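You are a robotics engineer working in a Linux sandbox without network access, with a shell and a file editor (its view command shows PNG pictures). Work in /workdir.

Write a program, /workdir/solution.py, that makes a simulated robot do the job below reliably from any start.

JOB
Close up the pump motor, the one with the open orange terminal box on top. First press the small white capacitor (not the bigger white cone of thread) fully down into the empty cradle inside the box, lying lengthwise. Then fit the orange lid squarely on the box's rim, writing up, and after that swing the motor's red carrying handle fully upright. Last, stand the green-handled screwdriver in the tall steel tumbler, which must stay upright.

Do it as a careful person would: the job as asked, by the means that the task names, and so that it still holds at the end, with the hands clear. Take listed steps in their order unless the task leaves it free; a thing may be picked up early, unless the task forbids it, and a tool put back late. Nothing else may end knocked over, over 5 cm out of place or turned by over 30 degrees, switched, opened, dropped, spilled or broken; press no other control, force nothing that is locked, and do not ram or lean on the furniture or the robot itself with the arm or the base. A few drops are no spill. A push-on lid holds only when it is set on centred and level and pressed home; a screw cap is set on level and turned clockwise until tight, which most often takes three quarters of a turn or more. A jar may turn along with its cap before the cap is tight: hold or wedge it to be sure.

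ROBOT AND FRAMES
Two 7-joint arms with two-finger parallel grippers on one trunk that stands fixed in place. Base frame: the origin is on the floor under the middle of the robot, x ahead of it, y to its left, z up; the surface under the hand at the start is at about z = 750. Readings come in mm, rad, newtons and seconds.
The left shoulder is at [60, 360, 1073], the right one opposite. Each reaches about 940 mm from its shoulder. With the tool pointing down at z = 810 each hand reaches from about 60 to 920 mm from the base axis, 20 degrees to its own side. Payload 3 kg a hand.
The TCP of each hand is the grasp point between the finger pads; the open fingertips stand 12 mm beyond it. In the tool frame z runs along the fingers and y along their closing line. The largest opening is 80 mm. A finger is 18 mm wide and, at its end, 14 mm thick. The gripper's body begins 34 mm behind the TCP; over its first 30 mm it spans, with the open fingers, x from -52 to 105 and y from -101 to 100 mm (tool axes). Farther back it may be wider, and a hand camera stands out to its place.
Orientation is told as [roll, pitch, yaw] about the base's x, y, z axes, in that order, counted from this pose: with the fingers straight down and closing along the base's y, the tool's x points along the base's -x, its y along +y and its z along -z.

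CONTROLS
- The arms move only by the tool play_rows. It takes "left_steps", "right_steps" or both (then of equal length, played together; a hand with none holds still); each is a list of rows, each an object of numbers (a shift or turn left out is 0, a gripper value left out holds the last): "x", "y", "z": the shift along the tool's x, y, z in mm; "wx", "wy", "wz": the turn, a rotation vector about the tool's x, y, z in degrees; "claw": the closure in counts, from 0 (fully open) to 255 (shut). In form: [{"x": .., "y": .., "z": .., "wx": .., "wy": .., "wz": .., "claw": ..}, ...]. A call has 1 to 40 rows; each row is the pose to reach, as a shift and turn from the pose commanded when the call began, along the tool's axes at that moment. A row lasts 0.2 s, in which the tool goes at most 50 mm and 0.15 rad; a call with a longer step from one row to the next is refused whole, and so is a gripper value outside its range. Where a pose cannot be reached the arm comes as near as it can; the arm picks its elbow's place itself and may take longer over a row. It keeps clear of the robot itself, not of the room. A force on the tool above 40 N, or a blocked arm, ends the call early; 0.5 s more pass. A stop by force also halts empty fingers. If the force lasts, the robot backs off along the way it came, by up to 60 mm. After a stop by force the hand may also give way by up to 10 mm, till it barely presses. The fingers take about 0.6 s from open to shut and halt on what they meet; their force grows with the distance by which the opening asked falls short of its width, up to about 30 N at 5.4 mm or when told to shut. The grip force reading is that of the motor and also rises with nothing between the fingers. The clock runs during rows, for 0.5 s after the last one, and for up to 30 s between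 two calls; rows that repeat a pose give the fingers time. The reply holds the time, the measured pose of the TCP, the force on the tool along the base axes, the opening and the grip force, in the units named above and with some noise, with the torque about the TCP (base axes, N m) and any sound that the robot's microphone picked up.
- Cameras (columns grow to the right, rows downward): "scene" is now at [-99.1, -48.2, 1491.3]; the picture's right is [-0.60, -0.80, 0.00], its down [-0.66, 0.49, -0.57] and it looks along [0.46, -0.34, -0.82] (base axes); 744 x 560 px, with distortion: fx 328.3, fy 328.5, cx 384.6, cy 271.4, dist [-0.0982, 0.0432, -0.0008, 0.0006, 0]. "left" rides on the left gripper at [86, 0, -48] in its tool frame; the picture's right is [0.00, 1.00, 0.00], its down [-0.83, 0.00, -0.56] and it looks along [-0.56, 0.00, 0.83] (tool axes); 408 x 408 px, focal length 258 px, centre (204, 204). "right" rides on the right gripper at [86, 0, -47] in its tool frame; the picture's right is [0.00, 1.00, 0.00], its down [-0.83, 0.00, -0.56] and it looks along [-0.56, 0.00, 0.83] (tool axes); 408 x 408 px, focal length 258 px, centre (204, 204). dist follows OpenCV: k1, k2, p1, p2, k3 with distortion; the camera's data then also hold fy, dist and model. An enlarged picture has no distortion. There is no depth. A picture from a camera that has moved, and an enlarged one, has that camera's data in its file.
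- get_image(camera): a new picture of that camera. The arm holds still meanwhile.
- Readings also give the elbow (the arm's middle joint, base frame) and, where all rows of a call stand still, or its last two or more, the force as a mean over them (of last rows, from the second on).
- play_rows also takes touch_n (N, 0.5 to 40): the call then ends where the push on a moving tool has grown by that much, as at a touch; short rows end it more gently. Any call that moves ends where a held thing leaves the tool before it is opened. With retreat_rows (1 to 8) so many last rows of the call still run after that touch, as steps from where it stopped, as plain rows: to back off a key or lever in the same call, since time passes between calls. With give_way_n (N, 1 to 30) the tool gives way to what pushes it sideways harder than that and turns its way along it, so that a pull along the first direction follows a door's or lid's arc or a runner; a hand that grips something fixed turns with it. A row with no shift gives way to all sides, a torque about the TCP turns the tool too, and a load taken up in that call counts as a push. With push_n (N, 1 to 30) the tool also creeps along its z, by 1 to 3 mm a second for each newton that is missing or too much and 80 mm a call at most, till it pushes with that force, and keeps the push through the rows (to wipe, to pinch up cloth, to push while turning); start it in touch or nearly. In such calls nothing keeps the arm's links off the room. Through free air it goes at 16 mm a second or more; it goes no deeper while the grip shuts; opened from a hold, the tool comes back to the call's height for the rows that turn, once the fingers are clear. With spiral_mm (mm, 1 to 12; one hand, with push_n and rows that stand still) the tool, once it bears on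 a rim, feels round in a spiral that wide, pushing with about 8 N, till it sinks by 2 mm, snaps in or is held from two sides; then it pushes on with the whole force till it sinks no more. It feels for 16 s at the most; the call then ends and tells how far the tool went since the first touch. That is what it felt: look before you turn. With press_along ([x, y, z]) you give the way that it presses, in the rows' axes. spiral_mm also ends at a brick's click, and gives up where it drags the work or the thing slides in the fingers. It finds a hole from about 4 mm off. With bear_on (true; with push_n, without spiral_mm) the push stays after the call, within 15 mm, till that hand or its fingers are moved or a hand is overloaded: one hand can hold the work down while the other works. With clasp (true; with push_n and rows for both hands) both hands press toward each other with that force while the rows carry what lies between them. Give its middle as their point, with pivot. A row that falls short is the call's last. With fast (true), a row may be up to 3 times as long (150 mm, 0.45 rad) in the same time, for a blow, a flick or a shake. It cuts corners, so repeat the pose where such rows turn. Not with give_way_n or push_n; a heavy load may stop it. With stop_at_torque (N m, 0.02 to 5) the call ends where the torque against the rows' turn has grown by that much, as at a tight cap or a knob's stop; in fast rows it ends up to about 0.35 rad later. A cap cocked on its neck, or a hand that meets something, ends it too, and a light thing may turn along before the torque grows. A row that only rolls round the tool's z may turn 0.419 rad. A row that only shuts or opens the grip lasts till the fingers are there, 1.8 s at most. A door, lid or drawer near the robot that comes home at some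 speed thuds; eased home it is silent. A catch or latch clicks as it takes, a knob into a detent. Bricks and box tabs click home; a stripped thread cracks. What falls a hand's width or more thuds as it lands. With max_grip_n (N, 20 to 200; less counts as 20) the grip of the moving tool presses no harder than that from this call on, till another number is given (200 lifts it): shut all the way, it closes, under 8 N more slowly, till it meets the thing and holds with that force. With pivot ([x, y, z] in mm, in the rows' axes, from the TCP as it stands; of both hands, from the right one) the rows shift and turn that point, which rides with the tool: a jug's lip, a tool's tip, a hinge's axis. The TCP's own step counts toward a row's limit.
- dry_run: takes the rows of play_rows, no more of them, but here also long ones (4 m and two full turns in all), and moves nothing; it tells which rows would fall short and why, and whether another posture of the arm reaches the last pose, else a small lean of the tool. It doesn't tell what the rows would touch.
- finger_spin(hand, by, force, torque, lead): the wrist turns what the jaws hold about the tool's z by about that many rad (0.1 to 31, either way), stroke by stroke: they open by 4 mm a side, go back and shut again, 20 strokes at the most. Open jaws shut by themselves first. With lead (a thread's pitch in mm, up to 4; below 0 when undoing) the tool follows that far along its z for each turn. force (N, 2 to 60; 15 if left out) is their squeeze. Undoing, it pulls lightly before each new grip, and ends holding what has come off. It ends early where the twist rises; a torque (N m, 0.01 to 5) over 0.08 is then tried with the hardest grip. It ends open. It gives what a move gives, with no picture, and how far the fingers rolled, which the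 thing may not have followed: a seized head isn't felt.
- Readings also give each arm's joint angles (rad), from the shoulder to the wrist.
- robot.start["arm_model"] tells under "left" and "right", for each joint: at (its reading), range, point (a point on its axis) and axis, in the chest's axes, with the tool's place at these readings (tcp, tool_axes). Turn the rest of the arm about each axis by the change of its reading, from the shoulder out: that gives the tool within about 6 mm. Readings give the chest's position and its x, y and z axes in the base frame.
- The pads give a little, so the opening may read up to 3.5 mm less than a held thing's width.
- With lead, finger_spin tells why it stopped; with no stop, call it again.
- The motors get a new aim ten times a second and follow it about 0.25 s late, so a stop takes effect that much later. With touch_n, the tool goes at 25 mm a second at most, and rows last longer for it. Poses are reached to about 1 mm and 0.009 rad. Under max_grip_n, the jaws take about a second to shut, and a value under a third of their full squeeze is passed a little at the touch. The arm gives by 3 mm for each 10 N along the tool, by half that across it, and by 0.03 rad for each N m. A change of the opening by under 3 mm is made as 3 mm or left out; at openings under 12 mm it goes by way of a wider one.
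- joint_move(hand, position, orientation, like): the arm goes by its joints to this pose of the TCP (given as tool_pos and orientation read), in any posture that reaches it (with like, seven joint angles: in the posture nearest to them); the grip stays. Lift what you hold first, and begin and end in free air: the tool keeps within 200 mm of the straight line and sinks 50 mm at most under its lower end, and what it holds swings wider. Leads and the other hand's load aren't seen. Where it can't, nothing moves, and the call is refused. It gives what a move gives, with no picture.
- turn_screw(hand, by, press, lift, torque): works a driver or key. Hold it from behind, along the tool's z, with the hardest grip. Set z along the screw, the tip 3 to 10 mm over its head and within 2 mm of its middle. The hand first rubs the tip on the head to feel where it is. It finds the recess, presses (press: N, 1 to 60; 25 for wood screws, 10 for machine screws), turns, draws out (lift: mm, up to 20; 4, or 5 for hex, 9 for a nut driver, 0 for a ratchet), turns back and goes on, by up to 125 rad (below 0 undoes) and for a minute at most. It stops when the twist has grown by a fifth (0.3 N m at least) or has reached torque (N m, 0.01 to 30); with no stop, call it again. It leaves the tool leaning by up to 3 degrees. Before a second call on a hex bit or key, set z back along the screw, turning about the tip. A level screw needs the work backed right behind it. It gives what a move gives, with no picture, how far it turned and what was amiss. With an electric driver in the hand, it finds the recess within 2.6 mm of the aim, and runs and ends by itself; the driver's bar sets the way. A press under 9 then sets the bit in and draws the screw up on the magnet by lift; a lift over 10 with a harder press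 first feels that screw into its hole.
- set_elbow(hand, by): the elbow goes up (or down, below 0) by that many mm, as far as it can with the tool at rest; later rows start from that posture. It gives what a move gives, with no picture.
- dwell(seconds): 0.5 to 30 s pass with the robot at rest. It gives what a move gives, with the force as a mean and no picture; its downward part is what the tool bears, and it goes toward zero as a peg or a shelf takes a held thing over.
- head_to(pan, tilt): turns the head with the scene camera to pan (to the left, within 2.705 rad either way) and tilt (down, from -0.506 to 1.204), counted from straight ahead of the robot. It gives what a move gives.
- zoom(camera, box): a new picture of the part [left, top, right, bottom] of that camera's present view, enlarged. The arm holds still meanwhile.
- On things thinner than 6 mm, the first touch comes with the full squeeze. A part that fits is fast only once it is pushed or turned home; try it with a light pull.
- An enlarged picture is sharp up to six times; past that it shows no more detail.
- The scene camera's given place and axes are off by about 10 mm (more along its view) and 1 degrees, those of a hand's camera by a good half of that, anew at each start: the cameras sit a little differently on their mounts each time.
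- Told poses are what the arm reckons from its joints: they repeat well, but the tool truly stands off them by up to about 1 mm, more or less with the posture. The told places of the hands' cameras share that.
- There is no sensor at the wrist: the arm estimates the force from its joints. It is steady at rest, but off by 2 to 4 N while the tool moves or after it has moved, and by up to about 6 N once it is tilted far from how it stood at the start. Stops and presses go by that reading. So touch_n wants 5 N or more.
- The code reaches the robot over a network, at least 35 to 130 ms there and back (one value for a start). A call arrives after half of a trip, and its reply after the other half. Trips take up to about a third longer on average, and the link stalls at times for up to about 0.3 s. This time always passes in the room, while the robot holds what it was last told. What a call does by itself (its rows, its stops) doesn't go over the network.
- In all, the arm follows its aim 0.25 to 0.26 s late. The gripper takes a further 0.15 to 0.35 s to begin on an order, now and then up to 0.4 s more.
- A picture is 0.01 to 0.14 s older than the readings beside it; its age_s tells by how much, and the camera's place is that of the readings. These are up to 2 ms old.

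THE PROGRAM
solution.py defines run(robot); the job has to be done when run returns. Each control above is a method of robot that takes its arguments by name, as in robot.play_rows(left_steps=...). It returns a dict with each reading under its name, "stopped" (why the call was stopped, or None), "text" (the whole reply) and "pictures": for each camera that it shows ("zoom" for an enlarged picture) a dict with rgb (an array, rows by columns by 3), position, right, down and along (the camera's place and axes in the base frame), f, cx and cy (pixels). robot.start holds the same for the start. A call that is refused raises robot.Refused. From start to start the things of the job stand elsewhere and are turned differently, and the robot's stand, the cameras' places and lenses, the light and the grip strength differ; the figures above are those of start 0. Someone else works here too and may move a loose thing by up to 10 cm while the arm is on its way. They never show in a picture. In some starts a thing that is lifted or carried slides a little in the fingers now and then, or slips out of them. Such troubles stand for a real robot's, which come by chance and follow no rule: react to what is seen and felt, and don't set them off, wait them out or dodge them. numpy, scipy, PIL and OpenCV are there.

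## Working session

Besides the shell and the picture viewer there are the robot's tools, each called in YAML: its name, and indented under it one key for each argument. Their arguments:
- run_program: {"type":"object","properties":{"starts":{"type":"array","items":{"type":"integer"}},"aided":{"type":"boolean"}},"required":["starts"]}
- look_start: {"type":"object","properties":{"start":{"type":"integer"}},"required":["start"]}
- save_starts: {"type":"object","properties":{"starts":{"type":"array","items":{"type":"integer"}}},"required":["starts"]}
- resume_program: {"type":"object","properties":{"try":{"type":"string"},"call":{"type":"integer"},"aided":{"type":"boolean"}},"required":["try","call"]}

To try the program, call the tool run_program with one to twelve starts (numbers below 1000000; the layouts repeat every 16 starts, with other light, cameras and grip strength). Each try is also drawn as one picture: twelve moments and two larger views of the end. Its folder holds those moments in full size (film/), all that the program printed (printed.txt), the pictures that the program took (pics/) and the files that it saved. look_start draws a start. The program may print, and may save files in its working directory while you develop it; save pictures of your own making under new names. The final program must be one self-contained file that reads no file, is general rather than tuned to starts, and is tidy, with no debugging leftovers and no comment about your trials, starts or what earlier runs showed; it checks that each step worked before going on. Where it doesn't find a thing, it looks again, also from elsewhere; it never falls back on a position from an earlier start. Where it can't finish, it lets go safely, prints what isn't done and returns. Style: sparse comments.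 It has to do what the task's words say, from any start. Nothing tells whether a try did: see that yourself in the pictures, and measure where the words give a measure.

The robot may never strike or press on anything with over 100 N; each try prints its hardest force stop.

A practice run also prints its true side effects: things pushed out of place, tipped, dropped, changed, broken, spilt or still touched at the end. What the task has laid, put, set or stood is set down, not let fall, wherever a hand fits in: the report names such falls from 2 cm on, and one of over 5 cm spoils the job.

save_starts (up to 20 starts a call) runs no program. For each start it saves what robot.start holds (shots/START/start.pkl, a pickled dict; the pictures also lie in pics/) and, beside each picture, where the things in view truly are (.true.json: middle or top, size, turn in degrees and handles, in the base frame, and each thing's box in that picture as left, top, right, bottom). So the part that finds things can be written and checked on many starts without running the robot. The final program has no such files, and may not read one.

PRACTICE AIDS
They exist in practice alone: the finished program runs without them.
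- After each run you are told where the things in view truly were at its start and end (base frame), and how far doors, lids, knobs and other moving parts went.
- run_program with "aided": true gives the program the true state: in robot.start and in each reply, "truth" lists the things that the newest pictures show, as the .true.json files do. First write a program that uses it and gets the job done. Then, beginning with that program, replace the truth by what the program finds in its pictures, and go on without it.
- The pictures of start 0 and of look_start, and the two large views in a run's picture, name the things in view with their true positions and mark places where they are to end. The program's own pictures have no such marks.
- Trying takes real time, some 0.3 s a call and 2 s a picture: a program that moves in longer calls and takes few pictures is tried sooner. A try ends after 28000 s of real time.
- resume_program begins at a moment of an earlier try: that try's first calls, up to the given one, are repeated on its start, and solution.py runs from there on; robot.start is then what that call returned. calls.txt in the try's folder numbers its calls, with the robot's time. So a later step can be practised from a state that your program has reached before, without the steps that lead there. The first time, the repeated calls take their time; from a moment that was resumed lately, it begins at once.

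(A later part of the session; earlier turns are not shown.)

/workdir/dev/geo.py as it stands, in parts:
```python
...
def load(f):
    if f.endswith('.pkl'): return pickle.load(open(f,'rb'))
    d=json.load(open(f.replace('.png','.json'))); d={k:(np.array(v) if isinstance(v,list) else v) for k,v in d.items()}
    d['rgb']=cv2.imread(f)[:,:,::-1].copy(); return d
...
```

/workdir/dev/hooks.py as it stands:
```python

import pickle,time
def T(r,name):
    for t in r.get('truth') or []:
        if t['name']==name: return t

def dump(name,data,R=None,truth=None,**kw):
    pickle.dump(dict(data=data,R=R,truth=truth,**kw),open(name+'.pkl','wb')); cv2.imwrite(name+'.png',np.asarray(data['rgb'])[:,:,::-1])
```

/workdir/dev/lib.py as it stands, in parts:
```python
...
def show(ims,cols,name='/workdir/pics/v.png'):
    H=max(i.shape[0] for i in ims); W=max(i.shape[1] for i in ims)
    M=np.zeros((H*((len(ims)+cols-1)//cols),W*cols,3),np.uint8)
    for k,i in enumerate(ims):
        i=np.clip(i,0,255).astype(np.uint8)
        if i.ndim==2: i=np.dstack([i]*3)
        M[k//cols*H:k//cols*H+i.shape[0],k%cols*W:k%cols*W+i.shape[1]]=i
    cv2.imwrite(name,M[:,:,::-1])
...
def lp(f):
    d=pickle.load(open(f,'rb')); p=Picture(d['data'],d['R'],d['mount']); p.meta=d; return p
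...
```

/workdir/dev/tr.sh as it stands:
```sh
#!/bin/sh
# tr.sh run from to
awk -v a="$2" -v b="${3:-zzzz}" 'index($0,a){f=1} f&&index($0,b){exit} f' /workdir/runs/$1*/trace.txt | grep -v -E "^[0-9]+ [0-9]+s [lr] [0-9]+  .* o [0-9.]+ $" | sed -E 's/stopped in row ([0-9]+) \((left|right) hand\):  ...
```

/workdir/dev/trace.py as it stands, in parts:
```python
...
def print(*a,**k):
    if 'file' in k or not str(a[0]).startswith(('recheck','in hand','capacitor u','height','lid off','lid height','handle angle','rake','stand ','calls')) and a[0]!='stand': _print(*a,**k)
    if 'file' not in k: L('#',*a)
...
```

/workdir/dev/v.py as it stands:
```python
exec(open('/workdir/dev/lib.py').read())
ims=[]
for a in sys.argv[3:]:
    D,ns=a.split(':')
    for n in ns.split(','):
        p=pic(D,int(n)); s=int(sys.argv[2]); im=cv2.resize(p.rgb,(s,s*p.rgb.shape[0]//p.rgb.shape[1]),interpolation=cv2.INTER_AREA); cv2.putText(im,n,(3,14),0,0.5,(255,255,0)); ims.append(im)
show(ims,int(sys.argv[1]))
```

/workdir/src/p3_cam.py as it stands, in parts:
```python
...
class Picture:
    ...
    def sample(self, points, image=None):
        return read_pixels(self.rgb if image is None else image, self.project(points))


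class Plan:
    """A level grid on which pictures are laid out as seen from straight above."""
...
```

```bash
cd /workdir; python dev/v.py 4 330 019_start33:151,162 019_start38:151,163,166 019_start40:201,212 019_start34:209,285,296 019_start44:151,179,220,257,269 019_start46:177; for s in 33 38 40 44; do echo == $s; dev/tr.sh 019_start$s "> take_driver" | cut -c1-170; done
```

```text
== 33
> take_driver
> find screwdriver
< find ([850.6,114.1,760.5],269.9,2642) cpu 0.6
choose left cost 3.2 gap 11 links 26 slack 11 yaw -91 [ 0.13 -0.31 -0.94] [849.4,128.1,769.4] cpu 0.2
# recheck 0.92 [0.1 0.  0. ] 0.3
149 245s l 7 {'touch_n': 6} [849.6,128.3,769.3] F [-0.4,-0.3,0.7] o 34.4 
# in hand [-1.2 -0.   0.1] share 0.84
152 255s l 40 {'touch_n': 12} [817.9,214.1,888] F [-0.2,0.9,-1.8] o 22.0  sd [819,150,865,-90,13] inhand [-59.1,-0.5,33.9]
153 256s l 3 {'touch_n': 12} [815.7,216.3,901.6] F [0.2,-0.3,-1.6] o 22.0  sd [816,152,879,-90,13] inhand [-59.4,-1.3,33.5]
> lower_driver
> find tumbler
154 262s l 24  [432,-275.2,1088.8] F [1,0.5,-1.6] o 22.0  sd [392,-296,1038,-152,43] inhand [-59.4,-0.7,32.9]
157 263s l 2  [388.5,-263.7,1089.1] F [0.3,-0.1,-1.4] o 22.0  sd [349,-285,1038,-152,43] inhand [-59.2,0,33.5]
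159 264s l 2  [443.4,-232.3,1089.8] F [-0.4,-0.1,-0.8] o 22.0  sd [403,-253,1039,-152,43] inhand [-59.5,-0.8,33.2]
< find ([490.3,-242.2,864],0,239) cpu 0.5
choose left cost 0.4 gap 23 links 112 slack 200 yaw 140 [ 0.73 -0.61 -0.31] [483.5,-236.5,969] cpu 0.1
161 269s l 20  [483.7,-236.9,1049] F [1.1,0.5,-0.6] o 22.0  sd [493,-245,982,-36,94] inhand [-59.9,0.4,32.5]
# in hand [-1.2  0.   4.6] share 0.69
163 277s l 37 {'touch_n': 6} [496.8,-247.9,904.6] F [1.9,0.1,-1.7] o 21.8 STOP37 sd [489,-243,837,141,76] inhand [-60.6,1.2,31.3]
# stand True [-0.03406071 -0.25332365 -0.80671513]
164 278s l 1  [496.8,-247.8,904.5] F [1.7,0,-2.3] o 44.9  sd [585,-279,775,133,132] tum [560,-258,788,57,83]
165 280s l 5  [461.9,-218.7,935.2] F [2.9,-1.3,-3.3] o 44.9  sd [626,-232,769,139,60] tum [586,-213,788,-95,85]
# stand_driver: the screwdriver is not standing in the tumbler
> withdraw
> stand_driver
> find tumbler
# stand_driver: the tumbler is not to be seen
> withdraw
> stand_driver
> find tumbler
# stand_driver: the tumbler is not to be seen
> withdraw
> stand_driver
> find tumbler
# stand_driver: the tumbler is not to be seen
> withdraw
> stand_driver
> find tumbler
# stand_driver: the tumbler is not to be seen
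> withdraw
> stand_driver
# stand_driver: no camera can be brought there
> withdraw
# Not done: the screwdriver
# calls 468 time 829
== 38
> take_driver
> find screwdriver
< find ([849.5,112.7,760.5],269.8,1908) cpu 0.6
choose left cost 3.2 gap 13 links 11 slack 12 yaw -91 [ 0.13 -0.31 -0.94] [848.3,126.7,769.4] cpu 0.4
# recheck 0.92 [-0.4 -1.1  0. ] 0.3
149 247s l 7 {'touch_n': 6} [848.4,125.7,768.9] F [-0.1,0.4,1.2] o 33.5 
# in hand [-2.8  0.  -0.6] share 0.63
152 257s l 40 {'touch_n': 12} [815.7,210.7,887.9] F [-0.7,0.8,0.3] o 22.3  sd [817,149,865,-90,13] inhand [-56.9,-0.5,33.1]
153 258s l 3 {'touch_n': 12} [813.6,213.7,901.6] F [-0.1,0.5,0.1] o 22.3  sd [815,152,879,-90,13] inhand [-56.9,-0.3,32.9]
> lower_driver
> find tumbler
154 264s l 24  [466.4,-233.6,1089.7] F [-0.1,0.1,-0.4] o 22.3  sd [438,-265,1039,-133,43] inhand [-56.7,-0.1,34]
157 265s l 2  [422.5,-224.9,1089] F [-1.5,-0.4,-0.3] o 22.3  sd [394,-257,1039,-133,43] inhand [-57,0.2,33.1]
159 267s l 2  [474.4,-189.4,1089.9] F [0.2,-0.4,-1] o 22.3  sd [445,-221,1040,-133,43] inhand [-57.2,-0.8,32.9]
< find ([507.3,-185.6,864],0,138) cpu 0.6
choose left cost 0.2 gap 23 links 100 slack 232 yaw 120 [ 0.48 -0.82 -0.31] [502.9,-177.9,969.1] cpu 0.1
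161 276s l 40  [501.1,-178.3,1140.9] F [0,-1.7,2.1] o 22.3  sd [513,-184,1075,11,93] inhand [-58.5,-1.1,33]
162 278s l 5  [503.3,-178,1049.5] F [0.4,-1.3,1.9] o 22.3  sd [511,-189,984,-54,94] inhand [-58.2,-1.1,32.9]
# in hand [ 3.8 -0.  27.4] share 0.43
choose left cost 0.2 gap 29 links 88 slack 229 yaw 120 [ 0.35 -0.6  -0.72] [500.5,-173.8,964.5] cpu 0.1
164 287s l 40  [500.8,-175.5,1130.1] F [-1.8,-2.3,0.8] o 22.3  sd [474,-236,1127,-120,37] inhand [-57.4,0.2,33]
165 291s l 21  [501,-174.1,1043.9] F [-0.1,-0.5,1.9] o 22.3  sd [492,-157,980,120,66] inhand [-58.1,-1,32.8]
# in hand [-1.7 -0.   1.6] share 0.50
167 300s l 36 {'touch_n': 6} [511.4,-192.3,894] F [0,-0.3,2.8] o 20.2 STOP36 sd [484,-144,864,121,36] inhand [-63.1,-0.4,1.7] tum [507,-181,810,-95,8] inhand [-48.6,-2,69
# stand True [ 0.26308599 -0.13680659 -6.68836599]
168 301s l 1  [511.5,-192.3,893.8] F [-0.2,-0.1,2.1] o 45.0  sd [487,-167,868,118,62] tum [509,-191,808,-94,3]
169 302s l 5  [498.2,-170.2,942.8] F [-1.2,1.1,1.6] o 45.0  sd [491,-159,867,126,60] tum [511,-188,807,-94,0]
# calls 174 time 315
== 40
> take_driver
> find screwdriver
< find ([799.2,-89.2,760.5],284.8,3810) cpu 0.7
choose right cost 0.8 gap 10 links 8 slack 8 yaw -75 [ 0.  0. -1.] [795.6,-75.7,763] cpu 0.5
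# recheck 0.90 [ 0.4 -0.5  0. ] 0.4
199 320s r 6 {'touch_n': 6} [796.4,-76.3,764.7] F [-1.5,0.7,3.2] o 35.0 STOP6 
200 323s r 1  [796.3,-76.4,764.8] F [-1.9,0.5,1.6] o 21.1  sd [813,-139,766,-75,35]
# in hand [-11.4  -0.   -2.2] share 0.50
202 332s r 40 {'touch_n': 12} [744.2,-13.7,885.4] F [-0.9,-0.5,-0.4] o 20.8  sd [760,-76,878,-76,36] inhand [-64.7,-0.3,-1.5]
203 333s r 2 {'touch_n': 12} [741.5,-12.1,895.8] F [-0.3,0.7,-0.6] o 20.8  sd [758,-75,888,-76,36] inhand [-65.5,0.1,-1.2]
> lower_driver
> find tumbler
204 338s r 22  [501.7,-481.8,1045.4] F [1.2,1.3,-0.6] o 20.8  sd [517,-542,1025,-76,40] inhand [-65.4,-0.4,-1.3]
207 339s r 2  [462.8,-503.8,1045.8] F [0.8,-0.2,0] o 20.8  sd [478,-564,1025,-76,40] inhand [-65.5,-0.5,-0.9]
209 340s r 2  [480,-442.4,1045.3] F [0.7,-0.7,-1] o 20.8  sd [496,-502,1025,-76,40] inhand [-65,0.5,-1.1]
< find ([484.8,-416.2,864],0,415) cpu 0.6
choose right cost 13.7 gap 7 links 67 slack 391 yaw -120 [0.5  0.87 0.  ] [482.7,-419.8,968.9] cpu 0.2
211 346s r 21  [482.9,-419.4,1048.3] F [4.7,0.4,-1.8] o 20.8  sd [482,-420,983,66,92] inhand [-65.3,-0.5,-1]
# in hand [-11.   -0.   -0.2] share 0.69
213 353s r 35 {'touch_n': 6} [485.1,-416.9,902.8] F [4.2,0.3,0.1] o 20.8 STOP34 sd [482,-423,838,-124,87] inhand [-65.2,0.4,-1.1]
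# stand True [ 0.70913118  0.01475244 -3.68398281]
214 354s r 1  [484.6,-416.8,902.8] F [4.7,0,0.2] o 45.0  sd [488,-434,837,131,92]
215 356s r 5  [457.1,-464.3,908] F [4,1.7,-0.3] o 45.0  sd [470,-465,834,80,111] tum [476,-436,812,-82,21]
216 360s r 18  [451.5,-473.1,1070.6] F [-1.8,-0.2,-0.9] o 45.0  thud sd [-177,-256,10,-177,180] tum [-243,-308,32,-102,84]
# stand_driver: the screwdriver is not standing in the tumbler
> withdraw
> stand_driver
> find tumbler
# stand_driver: the tumbler is not to be seen
> withdraw
> stand_driver
> find tumbler
# stand_driver: the tumbler is not to be seen
> withdraw
> stand_driver
> find tumbler
# stand_driver: the tumbler is not to be seen
> withdraw
> stand_driver
> find tumbler
# stand_driver: the tumbler is not to be seen
> withdraw
> stand_driver
> find tumbler
# stand_driver: the tumbler is not to be seen
> withdraw
# Not done: the screwdriver
# calls 613 time 1079
== 44
> take_driver
> find screwdriver
< find ([799.8,-136.7,760.5],270.3,4078) cpu 0.5
choose right cost 1.3 gap 16 links 14 slack 11 yaw -90 [ 0.07 -0.31 -0.95] [799.3,-122.7,767.3] cpu 0.3
# recheck 0.95 [ 0.1 -0.1  0. ] -0.0
149 236s r 7 {'touch_n': 6} [799.3,-122.7,767.4] F [0.7,-1.9,-0.7] o 33.5 
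# in hand [-0.6 -0.  -0.5] share 0.84
152 241s r 40 {'touch_n': 12} [786.2,-73.8,790.8] F [0.3,-2.8,-1.1] o 0.0 STOP17 the held thing left the tool sd [772,-149,761,-104,6] inhand [-69,-16.1,41.5]
# stand_driver: it slipped out of the fingers
> withdraw
153 242s r 1  [786.3,-73.8,790.7] F [0.2,-2.2,-0.9] o 10.0  sd [767,-148,759,-110,11]
154 244s r 9 {'touch_n': 15} [783.4,-65.8,835.4] F [0.2,-1.3,-1.7] o 10.0 
> stand_driver
> find tumbler
< find ([431.7,-396.1,864],0,265) cpu 0.6
> take_driver
> find screwdriver
< find ([784.4,-98.9,760.5],250.8,3213) cpu 0.6
choose right cost 10.5 gap 18 links 14 slack 6 yaw 69 [ 0.07 -0.39 -0.92] [784.2,-92.5,771.5] cpu 0.6
# recheck 0.78 [0.6 1.9 0. ] -1.1
177 274s r 7 {'touch_n': 6} [785.2,-91,771.7] F [1.1,0,0.6] o 34.1 
178 275s r 1  [785.2,-91,771.7] F [1,-0.1,0.6] o 20.5  sd [768,-149,759,-108,21]
# in hand [  3.6  -0.  -11.7] share 0.58
180 284s r 40 {'touch_n': 12} [776.4,-29.9,903.3] F [1.4,-0.6,-2.8] o 20.4  sd [759,-86,883,-108,24] inhand [53.1,0.5,32.2]
> lower_driver
> find tumbler
181 288s r 19  [455.8,-335.4,1046.3] F [1.2,-0.8,-1.8] o 20.4  sd [433,-391,1033,-112,32] inhand [52.5,0.2,32.2]
186 291s r 4  [455,-355.5,1045.7] F [0.3,0.4,-2.4] o 20.4  sd [432,-411,1032,-112,32] inhand [52.3,0.4,32.5]
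188 296s r 24  [474.9,276.8,1046.9] F [1.4,-1.4,-0.3] o 20.4  sd [526,245,1034,-32,33] inhand [52.7,-0.3,31.9]
190 302s r 26  [409.1,-516.7,1045.7] F [0.9,0.4,-0.4] o 20.4  sd [446,-563,1030,-52,32] inhand [50.8,-0.6,34.2]
192 308s r 26  [389.2,280.7,1046.8] F [1.3,-0.8,-1] o 20.4  sd [425,234,1026,-52,33] inhand [48.7,0.4,39.1]
194 310s r 6  [299.1,260.7,1046.7] F [1.3,-0.8,-1.3] o 20.4  sd [335,214,1026,-52,33] inhand [48.8,0.3,38.9]
196 313s r 13  [530.7,266.3,1046.2] F [-0.6,-1,-0.3] o 20.4  sd [589,274,1026,8,33] inhand [48.9,0.4,38.4]
198 318s r 24  [415.1,-429.2,1156.3] F [0.2,0.5,-0.9] o 20.4  sd [473,-421,1133,8,33] inhand [47.6,-0.2,41.2]
200 322s r 12  [715.1,-388.1,1156.4] F [1.1,-0.3,-0.9] o 20.4  sd [773,-380,1134,8,33] inhand [47.8,-0.1,40.4]
202 325s r 13  [715.4,-48.7,1156] F [0,-1.2,-1.2] o 20.4  sd [772,-41,1128,8,35] inhand [44.7,0.1,45.2]
204 328s r 12  [415.6,-9.5,1156.3] F [0.2,-0.1,-1.4] o 20.4  sd [472,-2,1128,8,35] inhand [44.4,0.3,45.4]
206 332s r 15  [436.3,351.4,1157.3] F [-0.6,0.9,-1] o 20.4  sd [474,393,1127,48,36] inhand [42.9,0.1,47.2]
208 341s r 40  [458.4,-341.4,1078.1] F [-1.7,1.1,-0.6] o 20.4  sd [430,-310,1030,136,65] inhand [43.7,-0.6,46.8]
209 345s r 18  [466.8,-625.2,1046.8] F [0.8,0.4,-1.8] o 20.4  sd [503,-585,1011,48,38] inhand [39.4,-0.1,51.6]
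211 347s r 9  [386.2,-443.2,1046.2] F [0.4,0,-1.7] o 20.4  sd [421,-404,1006,48,41] inhand [36.3,-0.4,55.2]
214 348s r 2  [348.2,-465.1,1046.6] F [1.5,0.4,-0.9] o 20.4  sd [383,-426,1006,48,41] inhand [36.1,-0.5,55.6]
216 349s r 2  [363.4,-403.9,1045.7] F [-1.3,-0.7,-0.4] o 20.4  sd [398,-365,1006,48,41] inhand [36.1,-0.3,54.6]
< find ([432.8,-395.1,864],0,84) cpu 3.2
choose right cost 3.1 gap 11 links 124 slack 249 yaw 120 [-0.47  0.81 -0.34] [438.4,-404.8,960.9] cpu 0.2
218 359s r 40  [437.6,-404.9,1131.4] F [-3.9,0.5,-1.3] o 20.4  sd [415,-372,1079,127,117] inhand [34.4,-0,56.2]
219 360s r 5  [438.6,-404.9,1040.2] F [-2.2,0.1,-1.1] o 20.4  sd [418,-369,989,120,116] inhand [34.1,0,56.3]
# in hand [ -1.2   0.  -17. ] share 0.27
221 366s r 35 {'touch_n': 6} [430,-389.4,922.9] F [-2.7,0.1,-0.1] o 20.4 STOP28 sd [413,-359,866,119,109] inhand [29.2,-0.3,60] tum [431,-396,808,178,1] inhand [100.2,2.5
# stand True [ 4.93183774 -7.68705163 26.8800833 ]
222 370s r 13  [437.4,-402.8,1041.5] F [-2.8,0.7,-1] o 20.4  sd [415,-364,992,120,119] inhand [30.1,-0.2,59.6] tum [432,-398,807,178,0] inhand [216.4,3,90.5]
# stand_driver: the tip did not meet the tumbler's floor
> withdraw
223 376s r 28  [773.5,-44.6,879.6] F [0.4,-2.2,-0.8] o 20.4  sd [767,-94,835,-101,36] inhand [29.6,-0.2,60]
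224 376s r 1  [772.2,-42.2,881.8] F [0.3,-1.6,-1.3] o 20.4  sd [766,-91,837,-101,37] inhand [29.4,-0.4,59.7]
225 378s r 13 {'touch_n': 10} [776,-40.9,863.1] F [1.5,-1.2,-1.6] o 20.4  sd [769,-90,818,-101,37] inhand [29.9,0.3,60]
226 379s r 19 {'touch_n': 10} [775.7,-41,852.5] F [1.6,-1.2,-0.3] o 20.4  sd [769,-90,808,-101,37] inhand [29.9,-0.1,59.4]
227 380s r 1  [775.6,-40.8,852.5] F [1.5,-1.3,0.2] o 30.4  thud sd [721,-79,760,-93,60]
228 382s r 10 {'touch_n': 15} [772,-31.3,877.3] F [0.8,-2.2,-1.9] o 30.4 
> stand_driver
> find tumbler
< find ([433.6,-397.9,864],0,971) cpu 0.5
> take_driver
> find screwdriver
< find ([724.6,-26.2,760.5],267,673) cpu 0.8
choose left cost 0.8 gap 9 links 74 slack 34 yaw -93 [ 0.  0. -1.] [725.3,-12.2,763] cpu 0.3
# recheck 0.86 [-1.4 -0.3  0. ] -0.3
255 423s l 7 {'touch_n': 6} [723.9,-13,765.3] F [-0.6,0.5,1.4] o 34.1 STOP7 
# in hand [-0.6 -0.   4.3] share 0.42
258 433s l 40 {'touch_n': 12} [698.5,80.7,881.1] F [0.6,-3.6,-1.2] o 22.9  sd [696,16,867,-92,60] inhand [-66.1,0.7,4.9]
259 434s l 3 {'touch_n': 12} [696.5,83.8,895.6] F [1.5,-1.8,-1.4] o 22.9  sd [694,19,881,-92,60] inhand [-66.3,0.8,5.3]
> lower_driver
> find tumbler
260 439s l 24  [367.6,-381.9,1045.5] F [-0.1,-0.8,-0.6] o 22.9  sd [309,-369,1019,168,62] inhand [-65.4,0.4,4.8]
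261 440s l 1  [370,-382.8,1046.8] F [-1.1,-1.3,-0.9] o 22.9  sd [311,-370,1020,167,62] inhand [-65.8,0.7,5.6]
264 441s l 2  [328.8,-365.8,1046.7] F [0.4,-2.3,1] o 22.9  sd [269,-353,1020,168,62] inhand [-66.5,0.8,5.2]
266 442s l 2  [386.6,-341.8,1046.8] F [-0.7,-3.4,-0.5] o 22.9  sd [327,-329,1021,167,62] inhand [-66,0.8,4.5]
< find ([432.2,-397.4,864],0,462) cpu 0.5
choose left cost 12.6 gap 7 links 58 slack 95 yaw 140 [ 0.77 -0.64  0.  ] [428.5,-394.3,968.7] cpu 0.2
268 447s l 17  [428.4,-394.2,1049.1] F [2.2,-0.1,0.3] o 22.9  sd [432,-398,983,-136,90] inhand [-66.1,0.6,5.2]
# in hand [-2.1  0.   7.7] share 0.64
270 455s l 35 {'touch_n': 6} [428.6,-394.4,904.9] F [2.9,0.5,1.7] o 22.6 STOP35 sd [426,-393,838,140,88] inhand [-66.9,0.6,3.2]
# stand True [ 0.39305056 -0.33621833 -3.40398554]
271 456s l 1  [428.6,-394.3,904.8] F [2.7,0.8,1.5] o 44.6  sd [492,-446,814,143,59] tum [472,-429,805,-170,49]
272 457s l 5  [386.4,-358.9,909.6] F [3.1,-0.4,-1] o 44.6  thud sd [596,-513,764,165,3] tum [502,-479,786,-123,79]
# stand_driver: the screwdriver is not standing in the tumbler
> withdraw
> stand_driver
> find tumbler
# stand_driver: the tumbler is not to be seen
> withdraw
> stand_driver
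> find tumbler
# stand_driver: the tumbler is not to be seen
> withdraw
> stand_driver
> find tumbler
# stand_driver: the tumbler is not to be seen
> withdraw
# Not done: the screwdriver
# calls 509 time 890
```

View /workdir/pics/v.png

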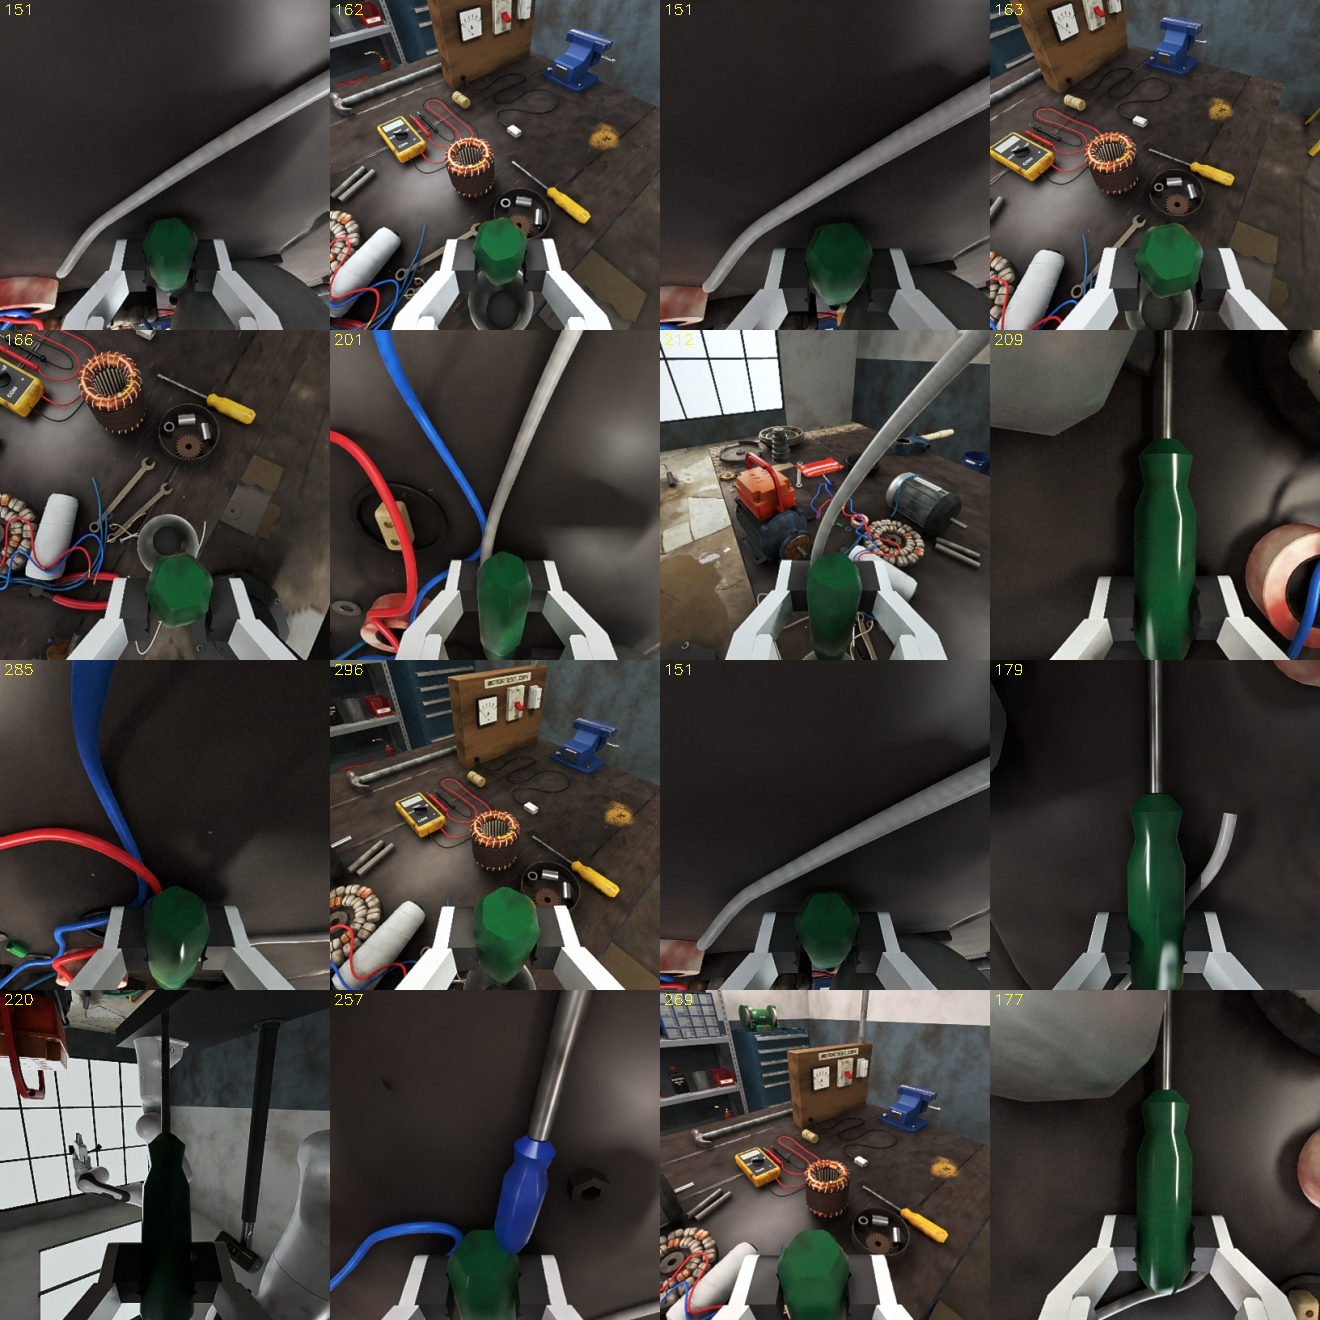

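```bash
cd /workdir; ls runs/019_start40/p19* runs/019_start40/p20* runs/019_start44/p25* runs/019_start44/p24*; grep -i -E "sleeve|place|side eff" runs/019_start40/*.txt | head; ls runs/019_start40 | grep -v "^p[0-9]"; python - <<'E'
import json,glob
f=glob.glob('/workdir/shots/8/pics/*scene*.true.json')[0]
d=json.load(open(f))
for t in (d if isinstance(d,list) else d.get('things',d)): print({k:v for k,v in t.items() if k not in('box',)})
E
```

```text
runs/019_start40/p190_find.pkl
runs/019_start40/p191_find.pkl
runs/019_start40/p193_find.pkl
runs/019_start40/p195_find.pkl
runs/019_start40/p197_recheck.pkl
runs/019_start40/p201_slide.pkl
runs/019_start40/p205_find.pkl
runs/019_start40/p206_find.pkl
runs/019_start40/p208_find.pkl
runs/019_start44/p241_find.pkl
runs/019_start44/p243_find.pkl
runs/019_start44/p245_find.pkl
runs/019_start44/p246_find.pkl
runs/019_start44/p248_find.pkl
runs/019_start44/p250_find.pkl
runs/019_start44/p253_recheck.pkl
runs/019_start44/p257_slide.pkl
calls.txt
film
film.png
joints.txt
pics
printed.txt
solution.py
trace.txt
{'name': 'new capacitor', 'centre': [700.0, 68.0, 766.0], 'size': [64.0, 31.0, 31.0], 'yaw': -90.0, 'tilt': 0, 'foot_top_z': [750.0, 781.0]}
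{'name': 'capacitor cradle', 'top': [515.0, -82.0, 869.0], 'size': [72.0, 34.0], 'yaw': -79.0}
{'name': 'terminal box lid', 'centre': [502.0, 69.0, 763.0], 'size': [110.0, 86.0, 27.0], 'yaw': -176.0, 'tilt': 0, 'foot_top_z': [750.0, 777.0]}
{'name': 'terminal box rim', 'top': [529.0, -79.0, 902.0], 'size': [112.0, 88.0], 'yaw': -79.0}
{'name': 'carrying handle', 'centre': [586.0, -68.0, 862.0], 'handles': [[601.0, -65.0, 856.0]], 'moves': 'turns', 'axis': [0.19, -0.98, 0.0], 'pivot': [529.0, -79.0, 883.0], 'now': -110.0, 'shut_open': [-110.0, 0.0]}
{'name': 'green screwdriver', 'centre': [850.0, -139.0, 760.0], 'size': [168.0, 24.0, 21.0], 'yaw': -90.0, 'tilt': 0, 'foot_top_z': [750.0, 771.0], 'handles': [[850.0, -87.0, 760.0]]}
{'name': 'steel tumbler', 'centre': [486.0, -416.0, 807.0], 'size': [76.0, 74.0, 114.0], 'yaw': -84.0, 'tilt': 0, 'foot_top_z': [750.0, 864.0]}
{'name': 'motor fan', 'centre': [516.0, -10.0, 812.0], 'handles': [[512.0, 7.0, 857.0]], 'moves': 'turns', 'axis': [0.19, -0.98, 0.0], 'pivot': [529.0, -79.0, 812.0], 'now': 0.0, 'shut_open': [0.0, 360.0]}
{'name': 'black motor cable', 'centre': [595.0, -44.0, 809.0], 'corners': [[633.0, -62.0, 754.0], [571.0, -40.0, 882.0], [571.0, -40.0, 882.0], [633.0, -62.0, 754.0]], 'top_z': 882.0}
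{'name': 'white thread cone', 'centre': [678.0, -297.0, 777.0], 'size': [137.0, 54.0, 55.0], 'yaw': -69.0, 'tilt': 13, 'foot_top_z': [744.0, 810.0]}
{'name': 'casing bolt', 'centre': [496.0, 211.0, 753.0], 'size': [40.0, 10.0, 8.0], 'yaw': 124.0, 'tilt': 3, 'foot_top_z': [748.0, 758.0]}
{'name': '13 mm steel nut', 'centre': [480.0, 195.0, 753.0], 'size': [15.0, 13.0, 6.0], 'yaw': -90.0, 'tilt': 0, 'foot_top_z': [750.0, 756.0]}
{'name': 'rusty casing bolt', 'centre': [514.0, 223.0, 753.0], 'size': [40.0, 10.0, 8.0], 'yaw': 90.0, 'tilt': 3, 'foot_top_z': [748.0, 758.0]}
{'name': 'thin wire offcut', 'centre': [584.0, -370.0, 757.0], 'corners': [[600.0, -332.0, 759.0], [600.0, -332.0, 759.0], [569.0, -408.0, 755.0], [569.0, -408.0, 755.0]], 'top_z': 759.0}
{'name': 'pump motor', 'centre': [533.0, -98.0, 826.0], 'size': [190.0, 136.0, 152.0], 'yaw': -79.0, 'tilt': 0, 'foot_top_z': [750.0, 902.0]}
{'name': 'thin wire offcut', 'centre': [575.0, -371.0, 755.0], 'corners': [[612.0, -356.0, 756.0], [612.0, -356.0, 756.0], [552.0, -379.0, 755.0], [556.0, -399.0, 752.0]], 'top_z': 757.0}
```

```bash
cd /workdir; cat > dev/t.py <<'E'
exec(open('/workdir/dev/lib.py').read())
ims=[]
for D,n in (('019_start40',190),('019_start40',197),('019_start44',253),('019_start33',147),('019_start34',281),('019_start46',286)):
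    fs=sorted(glob.glob(f'/workdir/runs/{D}/p*.pkl')); f=min(fs,key=lambda f:abs(int(os.path.basename(f)[1:4])-n)); p=lp(f); print(f)
    t=T(p.meta,'green screwdriver'); c=np.array(t['handles'][0]); c[2]=755
    ims.append(p.sample(Plan(c,110,0.5).points)[::-1])
show(ims,3)
E
python dev/t.py
```

```text
/workdir/runs/019_start40/p190_find.pkl
/workdir/runs/019_start40/p197_recheck.pkl
/workdir/runs/019_start44/p253_recheck.pkl
/workdir/runs/019_start33/p147_recheck.pkl
/workdir/runs/019_start34/p281_recheck.pkl
/workdir/runs/019_start46/p286_recheck.pkl
```

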